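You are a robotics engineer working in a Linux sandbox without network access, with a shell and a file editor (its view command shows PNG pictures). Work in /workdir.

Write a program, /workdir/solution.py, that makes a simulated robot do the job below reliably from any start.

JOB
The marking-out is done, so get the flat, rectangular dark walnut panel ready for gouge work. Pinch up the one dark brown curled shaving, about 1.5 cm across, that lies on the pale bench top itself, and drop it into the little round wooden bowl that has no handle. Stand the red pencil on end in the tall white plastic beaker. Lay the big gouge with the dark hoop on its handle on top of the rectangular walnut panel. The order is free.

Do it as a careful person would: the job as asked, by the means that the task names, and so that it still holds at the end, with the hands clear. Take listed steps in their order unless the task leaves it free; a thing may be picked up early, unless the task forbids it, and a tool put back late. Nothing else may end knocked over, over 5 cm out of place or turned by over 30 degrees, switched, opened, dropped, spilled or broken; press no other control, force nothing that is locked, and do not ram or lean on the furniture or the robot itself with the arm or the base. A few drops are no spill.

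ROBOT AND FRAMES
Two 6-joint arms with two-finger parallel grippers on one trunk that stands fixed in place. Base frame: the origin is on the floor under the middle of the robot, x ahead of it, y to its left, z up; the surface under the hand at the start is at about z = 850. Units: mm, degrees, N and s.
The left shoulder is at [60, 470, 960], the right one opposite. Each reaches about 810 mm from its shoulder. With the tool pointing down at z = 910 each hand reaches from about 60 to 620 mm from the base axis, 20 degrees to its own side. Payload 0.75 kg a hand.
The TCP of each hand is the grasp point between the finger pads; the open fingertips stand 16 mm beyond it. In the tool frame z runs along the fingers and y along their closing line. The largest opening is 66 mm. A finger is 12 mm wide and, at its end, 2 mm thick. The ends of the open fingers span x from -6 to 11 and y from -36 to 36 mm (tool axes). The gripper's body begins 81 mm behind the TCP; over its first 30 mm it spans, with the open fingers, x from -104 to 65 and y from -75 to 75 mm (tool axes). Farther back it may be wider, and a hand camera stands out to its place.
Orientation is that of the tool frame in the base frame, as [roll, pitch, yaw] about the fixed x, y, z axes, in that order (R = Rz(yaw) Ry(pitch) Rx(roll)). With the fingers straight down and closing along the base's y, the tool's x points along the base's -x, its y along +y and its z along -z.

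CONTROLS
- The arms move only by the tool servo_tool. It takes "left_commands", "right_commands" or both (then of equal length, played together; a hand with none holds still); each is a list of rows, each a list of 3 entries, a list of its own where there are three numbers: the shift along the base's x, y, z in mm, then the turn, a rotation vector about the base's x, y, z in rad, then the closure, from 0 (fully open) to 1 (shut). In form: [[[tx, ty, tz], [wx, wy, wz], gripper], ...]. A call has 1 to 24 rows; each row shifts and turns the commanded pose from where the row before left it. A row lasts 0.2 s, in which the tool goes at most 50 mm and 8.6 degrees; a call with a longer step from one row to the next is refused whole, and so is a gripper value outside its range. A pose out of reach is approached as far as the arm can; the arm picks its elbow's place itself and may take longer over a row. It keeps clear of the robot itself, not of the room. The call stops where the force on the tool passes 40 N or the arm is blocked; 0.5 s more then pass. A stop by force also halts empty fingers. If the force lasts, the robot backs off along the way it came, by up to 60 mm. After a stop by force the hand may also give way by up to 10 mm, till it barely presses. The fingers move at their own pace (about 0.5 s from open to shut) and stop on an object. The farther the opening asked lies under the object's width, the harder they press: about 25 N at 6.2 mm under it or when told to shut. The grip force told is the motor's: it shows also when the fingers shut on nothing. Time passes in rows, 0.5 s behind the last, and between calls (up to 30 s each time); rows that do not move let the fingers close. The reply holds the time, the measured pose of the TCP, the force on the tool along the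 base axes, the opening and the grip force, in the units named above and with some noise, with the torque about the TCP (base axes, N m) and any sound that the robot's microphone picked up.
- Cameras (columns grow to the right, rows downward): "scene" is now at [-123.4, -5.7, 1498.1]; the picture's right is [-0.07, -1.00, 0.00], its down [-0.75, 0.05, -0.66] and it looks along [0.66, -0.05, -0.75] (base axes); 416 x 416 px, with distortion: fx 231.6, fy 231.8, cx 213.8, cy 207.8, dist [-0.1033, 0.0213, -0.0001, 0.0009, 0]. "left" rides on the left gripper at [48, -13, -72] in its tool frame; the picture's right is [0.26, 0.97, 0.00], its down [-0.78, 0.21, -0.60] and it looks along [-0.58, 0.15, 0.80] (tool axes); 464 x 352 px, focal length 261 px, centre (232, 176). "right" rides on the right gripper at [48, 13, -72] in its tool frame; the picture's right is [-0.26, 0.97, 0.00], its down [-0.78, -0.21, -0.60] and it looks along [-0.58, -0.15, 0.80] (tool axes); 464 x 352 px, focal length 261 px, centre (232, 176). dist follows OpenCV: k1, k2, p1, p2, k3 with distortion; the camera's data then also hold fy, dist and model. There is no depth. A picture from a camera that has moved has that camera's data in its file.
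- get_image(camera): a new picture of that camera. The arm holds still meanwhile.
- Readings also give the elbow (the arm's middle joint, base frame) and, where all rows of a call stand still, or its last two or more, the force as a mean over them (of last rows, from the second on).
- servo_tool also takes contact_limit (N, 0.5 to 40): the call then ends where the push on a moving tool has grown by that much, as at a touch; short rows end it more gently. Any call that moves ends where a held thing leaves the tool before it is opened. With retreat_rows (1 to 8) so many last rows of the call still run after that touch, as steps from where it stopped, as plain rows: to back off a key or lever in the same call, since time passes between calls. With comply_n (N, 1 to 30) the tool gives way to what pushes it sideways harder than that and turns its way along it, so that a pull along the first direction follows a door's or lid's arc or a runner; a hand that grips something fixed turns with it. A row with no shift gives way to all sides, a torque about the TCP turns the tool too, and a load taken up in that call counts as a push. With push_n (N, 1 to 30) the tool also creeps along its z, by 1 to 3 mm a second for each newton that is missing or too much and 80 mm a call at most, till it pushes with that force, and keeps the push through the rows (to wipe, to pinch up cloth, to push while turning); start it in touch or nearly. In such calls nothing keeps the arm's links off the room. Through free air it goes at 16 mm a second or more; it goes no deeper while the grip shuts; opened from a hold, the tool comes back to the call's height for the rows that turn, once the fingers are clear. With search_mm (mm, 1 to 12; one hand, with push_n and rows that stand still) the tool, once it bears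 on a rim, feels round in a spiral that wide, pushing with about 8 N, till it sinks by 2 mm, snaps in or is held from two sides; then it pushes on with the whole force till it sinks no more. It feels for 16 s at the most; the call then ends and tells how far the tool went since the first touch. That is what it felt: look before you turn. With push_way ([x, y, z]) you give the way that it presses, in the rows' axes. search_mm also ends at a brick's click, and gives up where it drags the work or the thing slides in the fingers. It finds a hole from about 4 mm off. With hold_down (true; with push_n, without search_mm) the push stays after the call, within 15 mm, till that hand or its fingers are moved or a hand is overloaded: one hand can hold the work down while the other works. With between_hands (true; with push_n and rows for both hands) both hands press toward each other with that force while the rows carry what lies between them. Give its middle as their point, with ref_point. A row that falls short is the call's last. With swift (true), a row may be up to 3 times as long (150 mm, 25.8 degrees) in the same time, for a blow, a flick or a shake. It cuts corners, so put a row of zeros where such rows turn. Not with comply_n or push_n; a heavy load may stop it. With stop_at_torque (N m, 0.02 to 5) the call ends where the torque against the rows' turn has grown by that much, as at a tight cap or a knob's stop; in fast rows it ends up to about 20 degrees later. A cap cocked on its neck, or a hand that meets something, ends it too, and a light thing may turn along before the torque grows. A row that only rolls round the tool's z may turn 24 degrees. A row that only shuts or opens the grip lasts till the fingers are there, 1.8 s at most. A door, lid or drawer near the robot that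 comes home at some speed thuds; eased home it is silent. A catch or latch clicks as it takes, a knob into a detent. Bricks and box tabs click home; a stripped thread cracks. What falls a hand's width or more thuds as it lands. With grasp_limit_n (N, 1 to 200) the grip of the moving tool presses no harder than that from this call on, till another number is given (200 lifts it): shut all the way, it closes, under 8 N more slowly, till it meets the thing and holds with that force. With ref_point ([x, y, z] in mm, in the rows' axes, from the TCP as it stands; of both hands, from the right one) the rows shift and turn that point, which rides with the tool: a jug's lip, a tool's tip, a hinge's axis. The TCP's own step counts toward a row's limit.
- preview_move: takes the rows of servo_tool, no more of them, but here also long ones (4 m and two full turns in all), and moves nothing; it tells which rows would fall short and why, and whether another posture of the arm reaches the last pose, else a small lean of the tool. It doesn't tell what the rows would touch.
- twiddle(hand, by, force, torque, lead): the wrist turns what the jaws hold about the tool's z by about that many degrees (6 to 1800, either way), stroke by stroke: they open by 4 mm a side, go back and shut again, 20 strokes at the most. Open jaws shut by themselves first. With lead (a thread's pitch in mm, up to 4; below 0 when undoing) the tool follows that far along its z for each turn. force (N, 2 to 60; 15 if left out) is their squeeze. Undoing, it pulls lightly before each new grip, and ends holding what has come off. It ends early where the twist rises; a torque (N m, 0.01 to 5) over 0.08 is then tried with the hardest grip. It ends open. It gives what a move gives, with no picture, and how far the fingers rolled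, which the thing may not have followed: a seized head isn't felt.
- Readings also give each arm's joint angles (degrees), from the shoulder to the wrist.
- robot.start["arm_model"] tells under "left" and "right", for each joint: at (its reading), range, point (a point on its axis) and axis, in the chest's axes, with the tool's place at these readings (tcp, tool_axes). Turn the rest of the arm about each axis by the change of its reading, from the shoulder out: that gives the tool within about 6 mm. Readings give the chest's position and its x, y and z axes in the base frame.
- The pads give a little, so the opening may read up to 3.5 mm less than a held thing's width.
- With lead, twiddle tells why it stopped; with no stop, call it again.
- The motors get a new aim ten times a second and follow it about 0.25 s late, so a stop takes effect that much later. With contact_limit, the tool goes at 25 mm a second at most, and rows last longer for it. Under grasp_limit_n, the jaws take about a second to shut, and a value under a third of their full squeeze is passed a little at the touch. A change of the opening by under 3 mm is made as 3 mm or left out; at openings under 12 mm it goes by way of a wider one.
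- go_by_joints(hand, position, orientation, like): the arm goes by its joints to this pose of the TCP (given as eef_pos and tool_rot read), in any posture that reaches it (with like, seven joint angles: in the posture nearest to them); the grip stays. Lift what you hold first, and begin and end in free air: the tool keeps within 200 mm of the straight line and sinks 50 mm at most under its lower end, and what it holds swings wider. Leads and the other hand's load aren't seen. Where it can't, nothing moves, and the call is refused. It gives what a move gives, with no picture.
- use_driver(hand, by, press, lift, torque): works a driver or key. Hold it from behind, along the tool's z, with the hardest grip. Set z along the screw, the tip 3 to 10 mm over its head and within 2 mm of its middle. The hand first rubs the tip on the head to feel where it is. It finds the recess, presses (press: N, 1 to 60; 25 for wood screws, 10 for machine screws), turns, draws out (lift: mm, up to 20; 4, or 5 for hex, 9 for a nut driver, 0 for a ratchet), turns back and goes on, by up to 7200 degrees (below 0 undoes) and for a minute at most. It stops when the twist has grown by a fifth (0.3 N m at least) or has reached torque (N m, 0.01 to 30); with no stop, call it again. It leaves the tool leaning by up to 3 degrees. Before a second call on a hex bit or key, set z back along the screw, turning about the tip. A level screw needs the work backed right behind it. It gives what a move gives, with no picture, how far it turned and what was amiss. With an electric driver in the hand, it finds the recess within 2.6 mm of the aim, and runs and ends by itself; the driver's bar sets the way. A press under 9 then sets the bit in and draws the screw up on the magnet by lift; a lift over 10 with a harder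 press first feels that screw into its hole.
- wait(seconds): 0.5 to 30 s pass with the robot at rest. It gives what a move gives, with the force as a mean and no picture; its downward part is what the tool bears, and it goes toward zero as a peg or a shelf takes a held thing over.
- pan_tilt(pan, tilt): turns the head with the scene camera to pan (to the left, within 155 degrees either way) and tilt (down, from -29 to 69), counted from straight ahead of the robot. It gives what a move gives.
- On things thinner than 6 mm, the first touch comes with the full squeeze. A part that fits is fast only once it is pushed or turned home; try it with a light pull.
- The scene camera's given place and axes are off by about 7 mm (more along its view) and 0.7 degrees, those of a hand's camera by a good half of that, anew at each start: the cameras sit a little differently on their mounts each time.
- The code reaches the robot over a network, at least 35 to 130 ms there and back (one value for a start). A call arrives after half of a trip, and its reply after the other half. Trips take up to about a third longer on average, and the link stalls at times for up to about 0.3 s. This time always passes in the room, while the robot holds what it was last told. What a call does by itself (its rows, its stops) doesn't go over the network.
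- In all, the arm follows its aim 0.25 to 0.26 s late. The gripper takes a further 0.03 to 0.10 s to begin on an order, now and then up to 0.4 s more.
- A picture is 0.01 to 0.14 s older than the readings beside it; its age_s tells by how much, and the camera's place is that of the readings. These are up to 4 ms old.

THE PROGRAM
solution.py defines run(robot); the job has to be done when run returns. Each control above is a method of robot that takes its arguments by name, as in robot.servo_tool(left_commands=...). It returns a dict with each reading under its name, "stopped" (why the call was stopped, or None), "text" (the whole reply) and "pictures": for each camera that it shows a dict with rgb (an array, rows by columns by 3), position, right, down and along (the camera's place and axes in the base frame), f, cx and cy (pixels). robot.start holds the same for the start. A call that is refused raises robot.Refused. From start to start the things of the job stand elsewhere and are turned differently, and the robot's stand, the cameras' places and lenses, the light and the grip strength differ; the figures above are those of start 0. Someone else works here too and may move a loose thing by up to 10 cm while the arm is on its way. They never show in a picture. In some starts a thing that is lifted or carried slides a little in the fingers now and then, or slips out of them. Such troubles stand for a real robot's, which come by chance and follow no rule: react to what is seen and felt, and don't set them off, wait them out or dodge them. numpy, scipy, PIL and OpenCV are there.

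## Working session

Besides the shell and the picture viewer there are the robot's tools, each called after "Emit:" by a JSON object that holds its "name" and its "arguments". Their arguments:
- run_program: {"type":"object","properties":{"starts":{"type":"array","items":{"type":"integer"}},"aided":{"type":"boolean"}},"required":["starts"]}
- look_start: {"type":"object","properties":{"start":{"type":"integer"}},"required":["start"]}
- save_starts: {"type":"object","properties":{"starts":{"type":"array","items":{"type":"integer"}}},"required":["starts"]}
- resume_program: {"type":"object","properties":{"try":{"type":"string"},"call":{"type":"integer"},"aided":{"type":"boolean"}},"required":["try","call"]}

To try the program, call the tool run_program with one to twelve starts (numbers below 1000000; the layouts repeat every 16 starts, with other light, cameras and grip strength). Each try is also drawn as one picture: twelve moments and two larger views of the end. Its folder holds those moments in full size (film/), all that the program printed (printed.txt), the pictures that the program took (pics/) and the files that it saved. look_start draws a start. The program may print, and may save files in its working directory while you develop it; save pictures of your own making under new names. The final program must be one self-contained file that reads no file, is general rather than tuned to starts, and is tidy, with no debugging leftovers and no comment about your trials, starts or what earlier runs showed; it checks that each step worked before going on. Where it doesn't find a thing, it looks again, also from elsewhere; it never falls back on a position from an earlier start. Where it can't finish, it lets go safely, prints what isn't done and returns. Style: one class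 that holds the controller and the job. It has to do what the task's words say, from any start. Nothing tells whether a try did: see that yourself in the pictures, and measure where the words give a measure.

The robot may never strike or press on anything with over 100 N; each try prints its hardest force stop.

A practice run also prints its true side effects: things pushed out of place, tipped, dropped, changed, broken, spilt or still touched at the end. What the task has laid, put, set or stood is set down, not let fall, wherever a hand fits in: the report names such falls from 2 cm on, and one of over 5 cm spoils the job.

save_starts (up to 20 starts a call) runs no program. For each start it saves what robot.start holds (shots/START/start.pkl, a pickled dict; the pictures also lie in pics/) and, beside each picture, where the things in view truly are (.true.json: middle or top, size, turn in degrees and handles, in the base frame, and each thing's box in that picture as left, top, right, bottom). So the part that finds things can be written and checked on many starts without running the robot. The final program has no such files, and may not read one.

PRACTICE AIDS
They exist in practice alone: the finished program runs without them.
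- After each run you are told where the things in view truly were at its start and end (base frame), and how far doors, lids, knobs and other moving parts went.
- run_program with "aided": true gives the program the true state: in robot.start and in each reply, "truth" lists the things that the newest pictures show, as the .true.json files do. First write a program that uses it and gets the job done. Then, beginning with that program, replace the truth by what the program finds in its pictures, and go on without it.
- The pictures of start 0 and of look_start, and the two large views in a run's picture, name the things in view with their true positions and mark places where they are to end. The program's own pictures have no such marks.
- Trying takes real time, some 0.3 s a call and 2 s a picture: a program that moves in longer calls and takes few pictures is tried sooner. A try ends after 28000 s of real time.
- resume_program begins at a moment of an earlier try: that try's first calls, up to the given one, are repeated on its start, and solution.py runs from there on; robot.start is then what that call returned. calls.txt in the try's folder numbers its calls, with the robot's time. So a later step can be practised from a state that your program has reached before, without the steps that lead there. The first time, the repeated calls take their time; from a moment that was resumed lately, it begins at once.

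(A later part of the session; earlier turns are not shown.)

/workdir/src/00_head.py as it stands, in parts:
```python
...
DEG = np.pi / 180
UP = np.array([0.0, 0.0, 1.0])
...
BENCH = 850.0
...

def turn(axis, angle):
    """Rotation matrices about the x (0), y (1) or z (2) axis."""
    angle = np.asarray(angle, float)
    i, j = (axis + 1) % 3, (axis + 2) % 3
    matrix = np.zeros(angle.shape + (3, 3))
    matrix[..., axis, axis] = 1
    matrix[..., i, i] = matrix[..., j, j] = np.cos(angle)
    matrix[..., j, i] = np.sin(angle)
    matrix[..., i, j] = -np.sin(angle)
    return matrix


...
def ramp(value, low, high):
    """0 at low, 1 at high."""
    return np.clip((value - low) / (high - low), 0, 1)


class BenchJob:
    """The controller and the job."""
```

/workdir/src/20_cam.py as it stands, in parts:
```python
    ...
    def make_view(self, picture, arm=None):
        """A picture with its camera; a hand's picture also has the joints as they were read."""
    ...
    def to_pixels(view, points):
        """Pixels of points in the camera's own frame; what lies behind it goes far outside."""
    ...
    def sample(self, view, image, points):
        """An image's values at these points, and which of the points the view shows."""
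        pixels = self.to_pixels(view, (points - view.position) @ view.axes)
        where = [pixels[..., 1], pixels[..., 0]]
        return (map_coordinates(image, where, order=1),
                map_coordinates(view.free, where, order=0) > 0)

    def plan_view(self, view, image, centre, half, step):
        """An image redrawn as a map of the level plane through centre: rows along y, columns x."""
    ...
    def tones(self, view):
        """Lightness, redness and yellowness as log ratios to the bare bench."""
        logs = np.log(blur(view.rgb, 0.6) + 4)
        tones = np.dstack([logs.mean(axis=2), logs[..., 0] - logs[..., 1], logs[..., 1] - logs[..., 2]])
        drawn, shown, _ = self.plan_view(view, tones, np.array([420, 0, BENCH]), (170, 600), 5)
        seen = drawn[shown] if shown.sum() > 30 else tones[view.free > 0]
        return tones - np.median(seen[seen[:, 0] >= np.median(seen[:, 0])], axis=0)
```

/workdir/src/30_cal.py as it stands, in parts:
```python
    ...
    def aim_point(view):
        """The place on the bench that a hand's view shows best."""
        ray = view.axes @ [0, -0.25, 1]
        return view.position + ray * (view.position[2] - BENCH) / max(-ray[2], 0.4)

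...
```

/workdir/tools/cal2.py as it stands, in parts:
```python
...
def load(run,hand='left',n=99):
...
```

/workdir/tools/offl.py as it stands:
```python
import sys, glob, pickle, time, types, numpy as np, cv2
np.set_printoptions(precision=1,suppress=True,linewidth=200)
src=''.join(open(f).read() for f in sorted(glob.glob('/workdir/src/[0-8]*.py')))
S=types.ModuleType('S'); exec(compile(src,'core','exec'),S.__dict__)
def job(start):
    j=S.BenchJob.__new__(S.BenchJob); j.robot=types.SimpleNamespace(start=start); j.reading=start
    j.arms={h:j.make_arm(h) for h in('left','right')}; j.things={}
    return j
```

View /workdir/viz/a.png

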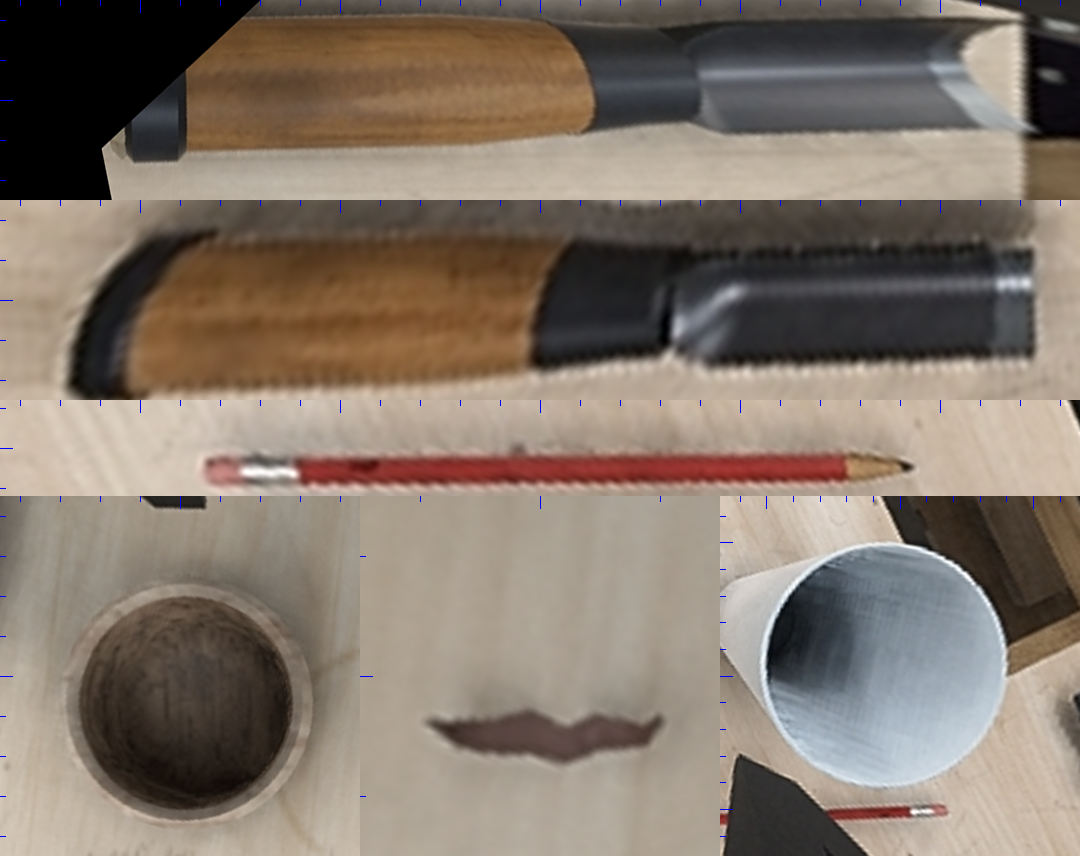

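```bash
cd /workdir && python3 - <<'E'
s=open('src/00_head.py').read()
s=s.replace('''

def turn(axis''','''
# How each thing looks from above: the height of its outline, the angles to try, and its patches.
# A patch is (colour, weight, x, y, half length, half width, rounding) in the thing's own axes.
# A "not" colour only counts against a match; the others count for it where seen and else against.
LOOKS = {
    "panel": (11, np.arange(0, 180, 6), [
        ("walnut", 1, 0, 0, 100, 65, 0),
        ("not walnut", 1, 0, 0, 100, 65, 18), ("not walnut", -1, 0, 0, 100, 65, 0)]),
    "gouge": (14, np.arange(0, 360, 6), [
        ("amber", 1, -48, 0, 50, 13, 0), ("steel", 1, -105, 0, 7, 14, 0), ("steel", 0.7, 56, 0, 54, 11, 0),
        ("not amber", 1, -48, 0, 50, 13, 12), ("not amber", -1, -48, 0, 50, 13, 0)]),
    "pencil": (4, np.arange(0, 180, 3), [
        ("red", 1, 0, 0, 67, 3.5, 0), ("not red", 0.4, 0, 12, 67, 4, 0), ("not red", 0.4, 0, -12, 67, 4, 0)]),
    "bowl": (29, [0], [
        ("hollow", 1, 0, 0, 0, 0, 26), ("not hollow", 0.6, 0, 0, 0, 0, 48), ("not hollow", -0.6, 0, 0, 0, 0, 26)]),
    "beaker": (165, [0], [
        ("white", 1, 0, 0, 0, 0, 45), ("white", -1, 0, 0, 0, 0, 30),
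        ("not white", 1, 0, 0, 0, 0, 56), ("not white", -1, 0, 0, 0, 0, 45)]),
}
WORK_CENTRE, WORK_HALF = np.array([430.0, 30.0]), np.array([230.0, 530.0])    # where the arms reach


def turn(axis''',1)
s=s.replace('''class BenchJob:''','''def box_distance(x, y, half_x, half_y):
    """Signed distance from a rectangle round the origin."""
    dx, dy = abs(x) - half_x, abs(y) - half_y
    return np.hypot(np.maximum(dx, 0), np.maximum(dy, 0)) + np.minimum(np.maximum(dx, dy), 0)


class BenchJob:''')
open('src/00_head.py','w').write(s)
s=open('src/20_cam.py').read()
s=s.replace("return tones - np.median(seen[seen[:, 0] >= np.median(seen[:, 0])], axis=0)","return tones - np.median(seen[seen[:, 0] > np.percentile(seen[:, 0], 80) - 0.4], axis=0)")
open('src/20_cam.py','w').write(s)
E
cat > src/40_see.py <<'E'
    # ------------------------------------------------------------------ finding things

    def colours(self, view):
        """How well each pixel fits each of the things' colours, from 0 to 1."""
        light, red, yellow = np.moveaxis(self.tones(view), -1, 0)
        cool = -(red + yellow)
        return {
            "walnut": ramp(red, 0.04, 0.12) * ramp(light, -0.25, -0.55) * ramp(yellow, 0.3, 0.15),
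            "amber": ramp(yellow, 0.08, 0.3) * ramp(red, 0.03, 0.13),
            "steel": ramp(cool, 0.0, 0.14) * ramp(light, -0.2, -0.5),
            "red": ramp(red - 0.8 * np.maximum(yellow, 0), 0.04, 0.2) * ramp(light, -1.6, -1.2),
            "hollow": ramp(light, -0.5, -1.0) * ramp(cool, 0.15, 0.05),
            "white": ramp(cool, 0.1, 0.25) * ramp(light, -1.1, -0.7)}

    def match(self, view, colours, patches, centre, reach, yaws, step):
        """Slides and turns a pattern over a view; gives the best fit, place and yaw, and the share seen."""
        size = int(max(np.hypot(abs(x) + a, abs(y) + b) + r for _, _, x, y, a, b, r in patches) / step) + 1
        half = (np.ceil(np.asarray(reach) / step) + size) * step
        maps = {}
        for name in {patch[0] for patch in patches}:
            drawn, shown, points = self.plan_view(view, colours[name.split()[-1]], centre, half, step)
            maps[name] = (-2 * drawn if name.startswith("not") else 2 * drawn - 1) * shown
        inner = np.s_[size:-size, size:-size]
        grid = np.dstack(np.meshgrid(*[np.arange(-size, size + 1) * step] * 2))
        best = None
        for yaw in yaws:
            u, v = np.moveaxis(grid @ turn(2, yaw)[:2, :2], -1, 0)
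            kernels = dict.fromkeys(maps, 0)
            for name, weight, x, y, half_x, half_y, rounding in patches:
                edge = box_distance(u - x, v - y, half_x, half_y) - rounding
                kernels[name] += weight * ramp(edge, step / 2, -step / 2).astype(np.float32)
            body = sum(kernel for name, kernel in kernels.items() if not name.startswith("not"))
            fit = sum(cv2.filter2D(maps[name], -1, kernels[name]) for name in maps)[inner] / body.sum()
            row, col = np.unravel_index(fit.argmax(), fit.shape)
            if best is None or fit[row, col] > best.fit:
                seen = (shown[row:row + 2 * size + 1, col:col + 2 * size + 1] * body).sum() / body.sum()
                best = Record(fit=fit[row, col], place=points[inner][row, col], yaw=yaw, seen=seen)
        return best

    def locate(self, view, name, near=None, reach=130, floor=BENCH):
        """Where a view shows a thing (its place on the floor it stands on, and its yaw), or None."""
        height, angles, patches = LOOKS[name]
        colours = self.colours(view)
        centre, reach = (WORK_CENTRE, WORK_HALF) if near is None else (near[:2], reach)
        found = self.match(view, colours, patches, np.append(centre, floor + height), reach,
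                           np.multiply(angles, DEG), 3.0)
        yaws = found.yaw + (np.linspace(-4, 4, 11) * DEG if len(angles) > 1 else np.zeros(1))
        found = self.match(view, colours, patches, found.place, 7, yaws, 1.0)
        found.place[2] = floor
        self.last_found = found
        return found if found.seen > 0.3 and found.fit > 0.2 * found.seen else None

    def locate_shavings(self, view):
        """Small, longish, dark brown things that lie by themselves on bare bench; the likeliest first."""
        step = 0.7
        tones, shown, points = self.plan_view(view, self.tones(view), self.aim_point(view) + 2 * UP, 210, step)
        light = tones[..., 0]
        ground = cv2.medianBlur(np.uint8(ramp(light, -2, 0.55) * 255), 41) / 100 - 2
        depth = ground - light
        count, labels, stats, _ = cv2.connectedComponentsWithStats(np.uint8((depth > 0.33) & shown))
        found = []
        for label in range(1, count):
            left, top, width, height, area = stats[label]
            if not 12 < area * step ** 2 < 220 or min(left, top) < 6:
                continue
            window = np.s_[top - 6:top + height + 6, left - 6:left + width + 6]
            blob = labels[window] == label
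            around = cv2.dilate(np.uint8(blob), np.ones((11, 11), np.uint8)) > 0
            darkness = np.percentile(depth[window][blob], 85)
            core = blob & (depth[window] > darkness / 2)
            spots = points[window][core]
            spread, directions = np.linalg.eigh(np.cov(spots[:, :2].T))
            width, length = np.sqrt(12 * spread)
            redness = np.median(tones[window][core, 1])
            if (shown[window][around].all() and ground[window][blob].mean() > -0.65 and darkness > 0.45
                    and 8 < length < 26 and width < 12 and redness > 0.02
                    and np.all(abs(spots[0, :2] - WORK_CENTRE) < WORK_HALF)):
                found.append(Record(
                    place=np.append(spots.mean(axis=0)[:2], BENCH), yaw=np.arctan2(*directions[::-1, 1]),
                    fit=darkness * min(length, 16) / 16, dbg=(darkness, length, width, redness)))
        return sorted(found, key=lambda thing: -thing.fit)

E
cat > tools/t_scene.py <<'E'
import sys; sys.path.insert(0,'tools')
from offl import *
import json
N={'panel':'walnut panel','gouge':'hooped carving gouge','pencil':'pencil','bowl':'small wooden bowl','beaker':'white plastic beaker'}
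for s in range(36):
    d=pickle.load(open(f'shots/{s}/start.pkl','rb')); j=job(d); T={t['name']:t for t in json.load(open(f'shots/{s}/pics/000_scene.true.json'))['things']}
    v=j.make_view(d['pictures']['scene']); o='%2d'%s; t0=time.time()
    for n in N:
        r=j.locate(v,n); f=j.last_found; t=T[N[n]]; e=f.place[:2]-t['centre'][:2]; m=360 if n=='gouge' else 180
        dy=(np.degrees(f.yaw)-t['yaw']+m/2)%m-m/2 if n in('panel','gouge','pencil') else 0
        o+=' |%s %.2f %4.0f %4.0f %3.0f%s'%(n[:3],f.fit,*e,dy,' ' if r and np.hypot(*e)<40 else '!')
    print(o,'%.1f'%(time.time()-t0))
E
python3 tools/t_scene.py
```

```text
 0 |pan 0.71   12   12   0  |gou 0.16    7   11   1! |pen 0.87   10   13   0  |bow 0.27   11    9   0  |bea 0.33   10    6   0  2.3
 1 |pan 0.42    6    2  -0  |gou -0.04   10   -3  -0! |pen 0.51   12    3   1  |bow 0.28   13    0   0  |bea -0.08   18   -3   0! 2.3
 2 |pan 0.64  -24    0   0  |gou 0.33  -23    4  -0  |pen 0.81  -17   -7   0  |bow -0.00  -26   -2   0! |bea 0.27  -17    1   0  2.3
 3 |pan 0.65   -1    9   0  |gou -0.02    0    4  -2! |pen 0.09   -3    3   0! |bow 0.31    0    6   0  |bea -0.03   12    3   0! 2.3
 4 |pan 0.79   -1   11   1  |gou -0.05   -6   11  -0! |pen 0.35   12   13   0  |bow 0.34   -7    4   0  |bea -0.19   -4   23   0! 2.3
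 5 |pan 0.63    6    7  -1  |gou 0.25    4   12   1  |pen 0.37   22   15   0  |bow 0.26    8    8   0  |bea 0.31    5    7   0  2.2
 6 |pan 0.49    1   -1   2  |gou 0.10    7   -5  -4! |pen 0.83    2    0   0  |bow 0.30   12    0   0  |bea 0.14   13  -12   0! 2.3
 7 |pan 0.55   17   -2  -2  |gou -0.01   21   -3  -1! |pen 0.73   15   -8   1  |bow 0.32   23   -1   0  |bea 0.29   17   -7   0  2.4
 8 |pan 0.60   -2   -9  -0  |gou 0.20    4  -17   1! |pen 0.64    2  -14   0  |bow 0.23   -1  -12   0  |bea -0.27    4   -8   0! 2.3
 9 |pan 0.44   -7    0  -0  |gou 0.27   -6    1  -0  |pen 0.83   -3   -5  -1  |bow 0.37    1   -4   0  |bea -0.00 -238  874   0! 2.3
10 |pan 0.57   -4   12  -1  |gou 0.27    3    3  -1  |pen 0.79   11   10  -1  |bow 0.38    7   12   0  |bea -0.04    6    0   0! 2.3
11 |pan 0.52  -17    7  -0  |gou 0.19  -14    5  -1! |pen 0.83  -11   11   1  |bow 0.40  -16    6   0  |bea 0.32   -5    6   0  2.3
12 |pan 0.67   10    6  -1  |gou 0.09    8   10   0! |pen 0.10    1    0  -1! |bow -0.03   12    4   0! |bea 0.31    0    4   0  2.3
13 |pan 0.71    1    8  -1  |gou 0.25   -3    9  -0  |pen 0.80   -7    2   0  |bow 0.39    0    5   0  |bea 0.15    3    1   0! 2.3
14 |pan 0.50  -16    2  -1  |gou 0.23  -12    5  -1  |pen 0.69  -13   -5  -0  |bow 0.34   -8   -1   0  |bea 0.05   -9   -1   0! 2.2
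15 |pan 0.57   -9    3  -0  |gou 0.17   -9   -2   0! |pen -0.24    9   19  -1! |bow 0.27  -10   -2   0  |bea 0.21   -7    5   0  2.2
16 |pan 0.73   -1    1   0  |gou 0.15   -7    4   2! |pen 0.75   -2    4   0  |bow 0.34   -2   -3   0  |bea 0.34   -4    2   0  2.3
17 |pan 0.41   -3    0  -0  |gou 0.20    2   -7  -1  |pen 0.78    4    3   1  |bow 0.29    3   -6   0  |bea 0.02    7   -4   0! 2.3
18 |pan 0.59   -6    0   0  |gou 0.26   -3    4   1  |pen 0.83    1   -7   0  |bow 0.30    0   -1   0  |bea 0.34   -1    0   0  2.4
19 |pan 0.67    1   -9  -1  |gou 0.18    0  -14  -1! |pen 0.25   -3  -14  -1  |bow 0.29    2  -15   0  |bea -0.00 -212  806   0! 2.4
20 |pan 0.67  -10    8   0  |gou -0.07   -6    5  -1! |pen 0.74    1    5  -1  |bow 0.45   -3    6   0  |bea -0.25  -13    8   0! 2.3
21 |pan 0.57    7    6  -1  |gou 0.23    9   11   2  |pen 0.55    9    7   0  |bow 0.22   10    6   0  |bea 0.21   11    4   0  2.2
22 |pan 0.55    8   -1   1  |gou 0.06   13   -6  -2! |pen 0.76   10    2   0  |bow 0.29   14   -4   0  |bea 0.17   16   -8   0! 2.2
23 |pan 0.59    7   -4   0  |gou 0.31 -397 -627  41! |pen 0.84   11  -10  -0  |bow 0.26   12   -9   0  |bea 0.34    9   -4   0  2.4
24 |pan 0.58    6   -3  -1  |gou 0.18   10  -11  -2! |pen 0.87    5   -4  -1  |bow 0.32   14   -8   0  |bea 0.00 -231 -277   0! 2.3
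25 |pan 0.51   -5   12   1  |gou 0.20   -6   15   1! |pen 0.69    0    7   0  |bow 0.34   -7    2   0  |bea -0.06   -1   23   0! 2.3
26 |pan 0.63  -14    7  -1  |gou 0.34  -13    5   0  |pen 0.72   -4    9   0  |bow 0.48   -9    5   0  |bea 0.17  -10    7   0! 2.2
27 |pan 0.53    0   -3  -1  |gou 0.04    6   -7  -1! |pen 0.44    3    2  -1  |bow 0.22    4   -5   0  |bea 0.26    4   -3   0  2.2
28 |pan 0.69    5    3  -1  |gou 0.20    2    6   1! |pen 0.69   -3   -4   0  |bow 0.21    6    1   0  |bea 0.32   -2   -2   0  2.2
29 |pan 0.74    9    1  -2  |gou 0.18   -1    1  -2! |pen 0.52   -3   -1  -1  |bow 0.33   10   -8   0  |bea 0.20   -2    1   0  2.3
30 |pan 0.50   -3   17  -0  |gou 0.35    0   19   0  |pen 0.75    2    9   0  |bow 0.36    2   14   0  |bea 0.06    8   15   0! 2.1
31 |pan 0.44  -12    9  -1  |gou 0.21  -16    4  -1  |pen 0.37    1   26  -1  |bow 0.43  -10    2   0  |bea 0.39  -18   12   0  2.0
32 |pan 0.76   -1  -11  -1  |gou 0.21   -7  -10   0  |pen 0.67   -1   -6   0  |bow 0.29   -2  -18   0  |bea 0.31   -2   -9   0  2.2
33 |pan 0.45   -3    1  -0  |gou 0.19   -2   -3  -1! |pen 0.84    7    3   1  |bow 0.37   -3   -7   0  |bea 0.14    5    4   0! 2.3
34 |pan 0.58   -1  -15  -1  |gou 0.19    2  -11   1! |pen 0.71    6  -22   0  |bow 0.19    5  -19   0! |bea 0.24    5  -14   0  2.2
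35 |pan 0.59   -2    4  -2  |gou 0.17    0   -5  -2! |pen 0.73   -3   -4  -1  |bow 0.37    3   -2   0  |bea 0.00    7   -6   0! 2.4
```

```bash
cd /workdir && cat > tools/t_tone.py <<'E'
import sys; sys.path.insert(0,'tools')
from offl import *
import json
np.set_printoptions(precision=2)
N={'panel':'walnut panel','gouge':'hooped carving gouge','pencil':'pencil','bowl':'small wooden bowl','beaker':'white plastic beaker'}
a=np.linspace(0,6.28,24)
ring=lambda r:np.c_[r*np.cos(a),r*np.sin(a)]
line=lambda x0,x1,y:np.c_[np.linspace(x0,x1,20),np.full(20,y)]
P={'panel':{'in':np.r_[line(-85,85,40),line(-85,85,-40)],'out':np.r_[line(-85,85,78),line(-85,85,-78)]},
'gouge':{'handle':line(-85,-8,0),'hoop':line(-107,-103,0),'blade':line(10,105,0),'side':np.r_[line(-85,-8,22),line(-85,-8,-22)]},
'pencil':{'in':line(-55,55,0)},'bowl':{'in':ring(14),'r22':ring(22),'out':ring(38)},'beaker':{'in':ring(37),'mid':ring(20)}}
out={}; ref=[]
for s in range(36):
    d=pickle.load(open(f'shots/{s}/start.pkl','rb')); j=job(d); T={t['name']:t for t in json.load(open(f'shots/{s}/pics/000_scene.true.json'))['things']}
    v=j.make_view(d['pictures']['scene']); to=j.tones(v)
    for n in N:
        j.locate(v,n,np.array(T[N[n]]['centre']),30); f=j.last_found
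        for k,p in P[n].items():
            X=f.place+np.c_[p,np.full(len(p),S.LOOKS[n][0])]@S.turn(2,f.yaw).T
            out.setdefault((n,k),[]).append([np.median(j.sample(v,to[...,c],X)[0]) for c in range(3)])
    X=np.c_[np.linspace(270,560,30),np.full(30,500),np.full(30,850)]
    out.setdefault(('bench','left'),[]).append([np.median(j.sample(v,to[...,c],X)[0]) for c in range(3)])
    X=np.c_[np.linspace(270,500,30),np.full(30,-450),np.full(30,850)]
    out.setdefault(('bench','right'),[]).append([np.median(j.sample(v,to[...,c],X)[0]) for c in range(3)])
    ref.append([np.median(j.sample(v,v.rgb[...,c],X)[0]) for c in range(3)])
for k,o in out.items(): print(k,*np.percentile(o,[0,50,100],axis=0).T)
print(np.array(ref)[::4].astype(int).tolist())
E
python3 tools/t_tone.py
```

```text
('panel', 'in') [-0.62 -0.51 -0.45] [0.14 0.15 0.16] [0.03 0.04 0.05]
('panel', 'out') [-0.36 -0.24 -0.11] [0.01 0.04 0.06] [0.   0.01 0.04]
('gouge', 'handle') [-0.91 -0.72 -0.6 ] [0.22 0.25 0.27] [0.28 0.34 0.39]
('gouge', 'hoop') [-1.59 -1.14 -0.7 ] [-0.    0.05  0.11] [-0.03  0.03  0.11]
('gouge', 'blade') [-1.45 -0.86 -0.52] [-0.09 -0.07 -0.02] [-0.16 -0.13 -0.06]
('gouge', 'side') [-0.61 -0.44 -0.29] [0.05 0.08 0.1 ] [0.05 0.08 0.11]
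('pencil', 'in') [-0.77 -0.53 -0.37] [0.13 0.26 0.43] [-0.01  0.01  0.07]
('bowl', 'in') [-1.16 -1.08 -1.  ] [0.09 0.11 0.13] [0.05 0.08 0.11]
('bowl', 'r22') [-1.03 -0.92 -0.8 ] [0.08 0.09 0.12] [0.05 0.07 0.1 ]
('bowl', 'out') [-0.39 -0.18 -0.07] [0.   0.02 0.03] [0.   0.01 0.02]
('beaker', 'in') [-0.27 -0.2  -0.12] [-0.16 -0.15 -0.13] [-0.17 -0.16 -0.15]
('beaker', 'mid') [-0.35 -0.24 -0.15] [-0.18 -0.16 -0.15] [-0.18 -0.17 -0.16]
('bench', 'left') [-0.13 -0.09 -0.04] [-0.    0.01  0.01] [0.   0.01 0.01]
('bench', 'right') [0.1  0.15 0.25] [-0.05 -0.02 -0.01] [-0.08 -0.01  0.  ]
[[233, 216, 192], [223, 209, 184], [215, 211, 194], [241, 229, 210], [203, 192, 171], [254, 239, 213], [219, 200, 178], [242, 227, 208], [234, 230, 213]]
```

```bash
cd /workdir && python3 - <<'E'
s=open('src/40_see.py').read()
a=s.index('        cool = -(red'); b=s.index('    def match')
s=s[:a]+'''        cool = -(red + yellow)
        size = int(12 * view.focal[0] / np.linalg.norm(self.aim_point(view) - view.position)) * 2 + 3
        narrow = cv2.morphologyEx(red, cv2.MORPH_TOPHAT, np.ones((size, size), np.uint8))
        return {
            "walnut": ramp(red, 0.06, 0.13) * ramp(light, -0.15, -0.35) * ramp(yellow, 0.25, 0.15),
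            "amber": ramp(yellow, 0.1, 0.27) * ramp(red, 0.05, 0.15),
            "steel": ramp(cool, -0.04, 0.08) * ramp(light, -0.2, -0.45),
            "red": ramp(np.minimum(narrow, red + 0.04 - yellow), 0.03, 0.14) * ramp(light, -1.7, -1.4),
            "hollow": ramp(light, -0.5, -0.9) * ramp(cool, 0.05, -0.03),
            "white": ramp(cool, 0.14, 0.26) * ramp(light, -0.8, -0.5)}

'''+s[b:]
open('src/40_see.py','w').write(s)
s=open('src/00_head.py').read()
a=s.index('LOOKS = {'); b=s.index('WORK_CENTRE')
s=s[:a]+'''LOOKS = {
    "panel": (11, range(0, 180, 6), [
        ("walnut", 1, 0, 0, 100, 65, 0),
        ("not walnut", 0.7, 0, 0, 100, 65, 15), ("not walnut", -0.7, 0, 0, 100, 65, 0)]),
    "gouge": (14, range(0, 360, 6), [
        ("amber", 1, -48, 0, 50, 13, 0), ("steel", 0.7, -105, 0, 7, 14, 0), ("steel", 0.6, 56, 0, 54, 12, 0),
        ("not amber", 0.5, -48, 0, 50, 13, 12), ("not amber", -0.5, -48, 0, 50, 13, 0),
        ("not steel", 0.3, 56, 26, 54, 10, 0), ("not steel", 0.3, 56, -26, 54, 10, 0)]),
    "pencil": (4, range(0, 180, 3), [
        ("red", 1, 0, 0, 67, 3.5, 0), ("not red", 0.3, 0, 0, 67, 3.5, 10), ("not red", -0.3, 0, 0, 67, 3.5, 0)]),
    "bowl": (29, [0], [
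        ("hollow", 1, 0, 0, 0, 0, 26), ("not hollow", 0.4, 0, 0, 0, 0, 48), ("not hollow", -0.4, 0, 0, 0, 0, 26)]),
    "beaker": (165, [0], [
        ("white", 1, 0, 0, 0, 0, 45), ("white", -0.8, 0, 0, 0, 0, 30),
        ("not white", 0.7, 0, 0, 0, 0, 56), ("not white", -0.7, 0, 0, 0, 0, 45)]),
}
'''+s[b:]
open('src/00_head.py','w').write(s)
E
cat > tools/t_scene.py <<'E'
import sys; sys.path.insert(0,'tools')
from offl import *
import json
np.set_printoptions(precision=2)
N={'panel':'walnut panel','gouge':'hooped carving gouge','pencil':'pencil','bowl':'small wooden bowl','beaker':'white plastic beaker'}
F={n:[] for n in N}; Fa={n:[] for n in N}; E={n:[] for n in N}
for s in range(36):
    d=pickle.load(open(f'shots/{s}/start.pkl','rb')); j=job(d); T={t['name']:t for t in json.load(open(f'shots/{s}/pics/000_scene.true.json'))['things']}
    v=j.make_view(d['pictures']['scene']); es={}
    for n in N:
        r=j.locate(v,n); f=j.last_found; t=T[N[n]]; e=f.place[:2]-t['centre'][:2]; m=360 if n=='gouge' else 180
        dy=(np.degrees(f.yaw)-t['yaw']+m/2)%m-m/2 if n in('panel','gouge','pencil') else 0
        if not r or np.hypot(*e)>40 or abs(dy)>5: print(s,n,'%.2f'%f.fit,e,dy)
        F[n].append(f.fit); es[n]=np.r_[e,dy]
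        # best false match, with the thing masked out
        u=j.to_pixels(v,(f.place+[0,0,S.LOOKS[n][0]]-v.position)@v.axes); old=v.free.copy(); b=t['box']; v.free[b[1]-6:b[3]+6,b[0]-6:b[2]+6]=0
        j.locate(v,n); g=j.last_found; Fa[n].append((round(float(g.fit),2),round(float(g.seen),2),s,*g.place[:2].astype(int).tolist())); v.free=old
    for n in N: E[n].append(es[n]-np.r_[np.mean([es[k][:2] for k in N],0),0])
for n in N: print(n,'fit',np.percentile(F[n],[0,10,50,100]),'false',sorted(Fa[n])[-2:],'bias',np.mean(E[n],0),'sd',np.std(E[n],0))
E
python3 tools/t_scene.py
```

```text
12 bowl 0.37 [-331.  -73.] 0
15 pencil -0.14 [ 9. 19.] -0.19999999999998863
panel fit [0.76 0.79 0.82 0.87] false [(0.11, 1.0, 7, 655, -508), (0.14, 1.0, 11, 635, -493)] bias [ 2.43  1.53 -0.17] sd [11.95  3.08  0.55]
gouge fit [0.26 0.32 0.4  0.5 ] false [(0.15, 0.35, 5, 611, -83), (0.15, 0.35, 21, 619, -86)] bias [-0.1   0.48 -0.55] sd [12.15  4.73  0.87]
pencil fit [-0.14  0.26  0.36  0.53] false [(0.16, 0.98, 34, 360, 37), (0.25, 1.0, 33, 363, -29)] bias [ 3.29  1.42 -0.07] sd [11.75  5.7   0.51]
bowl fit [0.35 0.42 0.5  0.63] false [(0.4, 1.0, 29, 490, -112), (0.41, 1.0, 13, 491, -110)] bias [-7.49 -3.83  0.  ] sd [44.18 10.44  0.  ]
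beaker fit [0.31 0.44 0.55 0.65] false [(0.0, 0.0, 34, 401, -306), (0.0, 0.0, 35, 321, -231)] bias [1.87 0.39 0.  ] sd [10.87  4.53  0.  ]
```

```bash
cd /workdir && python3 - <<'E'
s=open('src/40_see.py').read()
s=s.replace("0.03, 0.14) * ramp(light, -1.7, -1.4)","0.02, 0.1) * ramp(light, -1.7, -1.4)")
open('src/40_see.py','w').write(s)
s=open('src/00_head.py').read()
s=s.replace('''("red", 1, 0, 0, 67, 3.5, 0), ("not red", 0.3, 0, 0, 67, 3.5, 10), ("not red", -0.3, 0, 0, 67, 3.5, 0)]),''','''("red", 1, 0, 0, 67, 3.5, 0), ("not red", 0.1, 0, 0, 67, 3.5, 10), ("not red", -0.1, 0, 0, 67, 3.5, 0),
        ("not walnut", 0.4, 0, 12, 67, 3.5, 0), ("not walnut", 0.4, 0, -12, 67, 3.5, 0)]),''')
s=s.replace('''("hollow", 1, 0, 0, 0, 0, 26), ("not hollow", 0.4, 0, 0, 0, 0, 48), ("not hollow", -0.4, 0, 0, 0, 0, 26)]),''','''("hollow", 1, 0, 0, 0, 0, 26), ("not hollow", -0.2, 0, 0, 0, 0, 26),
        ("not hollow", 0.8, 0, 0, 0, 0, 62), ("not hollow", -0.6, 0, 0, 0, 0, 42)]),''')
open('src/00_head.py','w').write(s)
E
python3 tools/t_scene.py
```

```text
2 bowl 0.18 [-30.  -5.] 0
28 bowl 0.18 [ 1. -1.] 0
panel fit [0.76 0.79 0.82 0.87] false [(0.11, 1.0, 7, 655, -508), (0.14, 1.0, 11, 635, -493)] bias [ 1.07  1.23 -0.17] sd [2.43 1.69 0.55]
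gouge fit [0.26 0.32 0.4  0.5 ] false [(0.15, 0.35, 5, 611, -83), (0.15, 0.35, 21, 619, -86)] bias [-1.46  0.17 -0.55] sd [2.21 3.46 0.87]
pencil fit [0.28 0.63 0.72 0.79] false [(0.0, 0.0, 35, 372, -116), (-0.0, 0.05, 7, 349, 77)] bias [ 1.9   1.12 -0.14] sd [6.09 5.68 0.53]
bowl fit [0.18 0.22 0.42 0.64] false [(0.29, 1.0, 13, 501, -111), (0.36, 1.0, 29, 497, -112)] bias [-2.02 -2.61  0.  ] sd [3.26 3.46 0.  ]
beaker fit [0.31 0.44 0.55 0.65] false [(0.0, 0.0, 34, 401, -306), (0.0, 0.0, 35, 321, -231)] bias [0.51 0.09 0.  ] sd [4.1 3.9 0. ]
```

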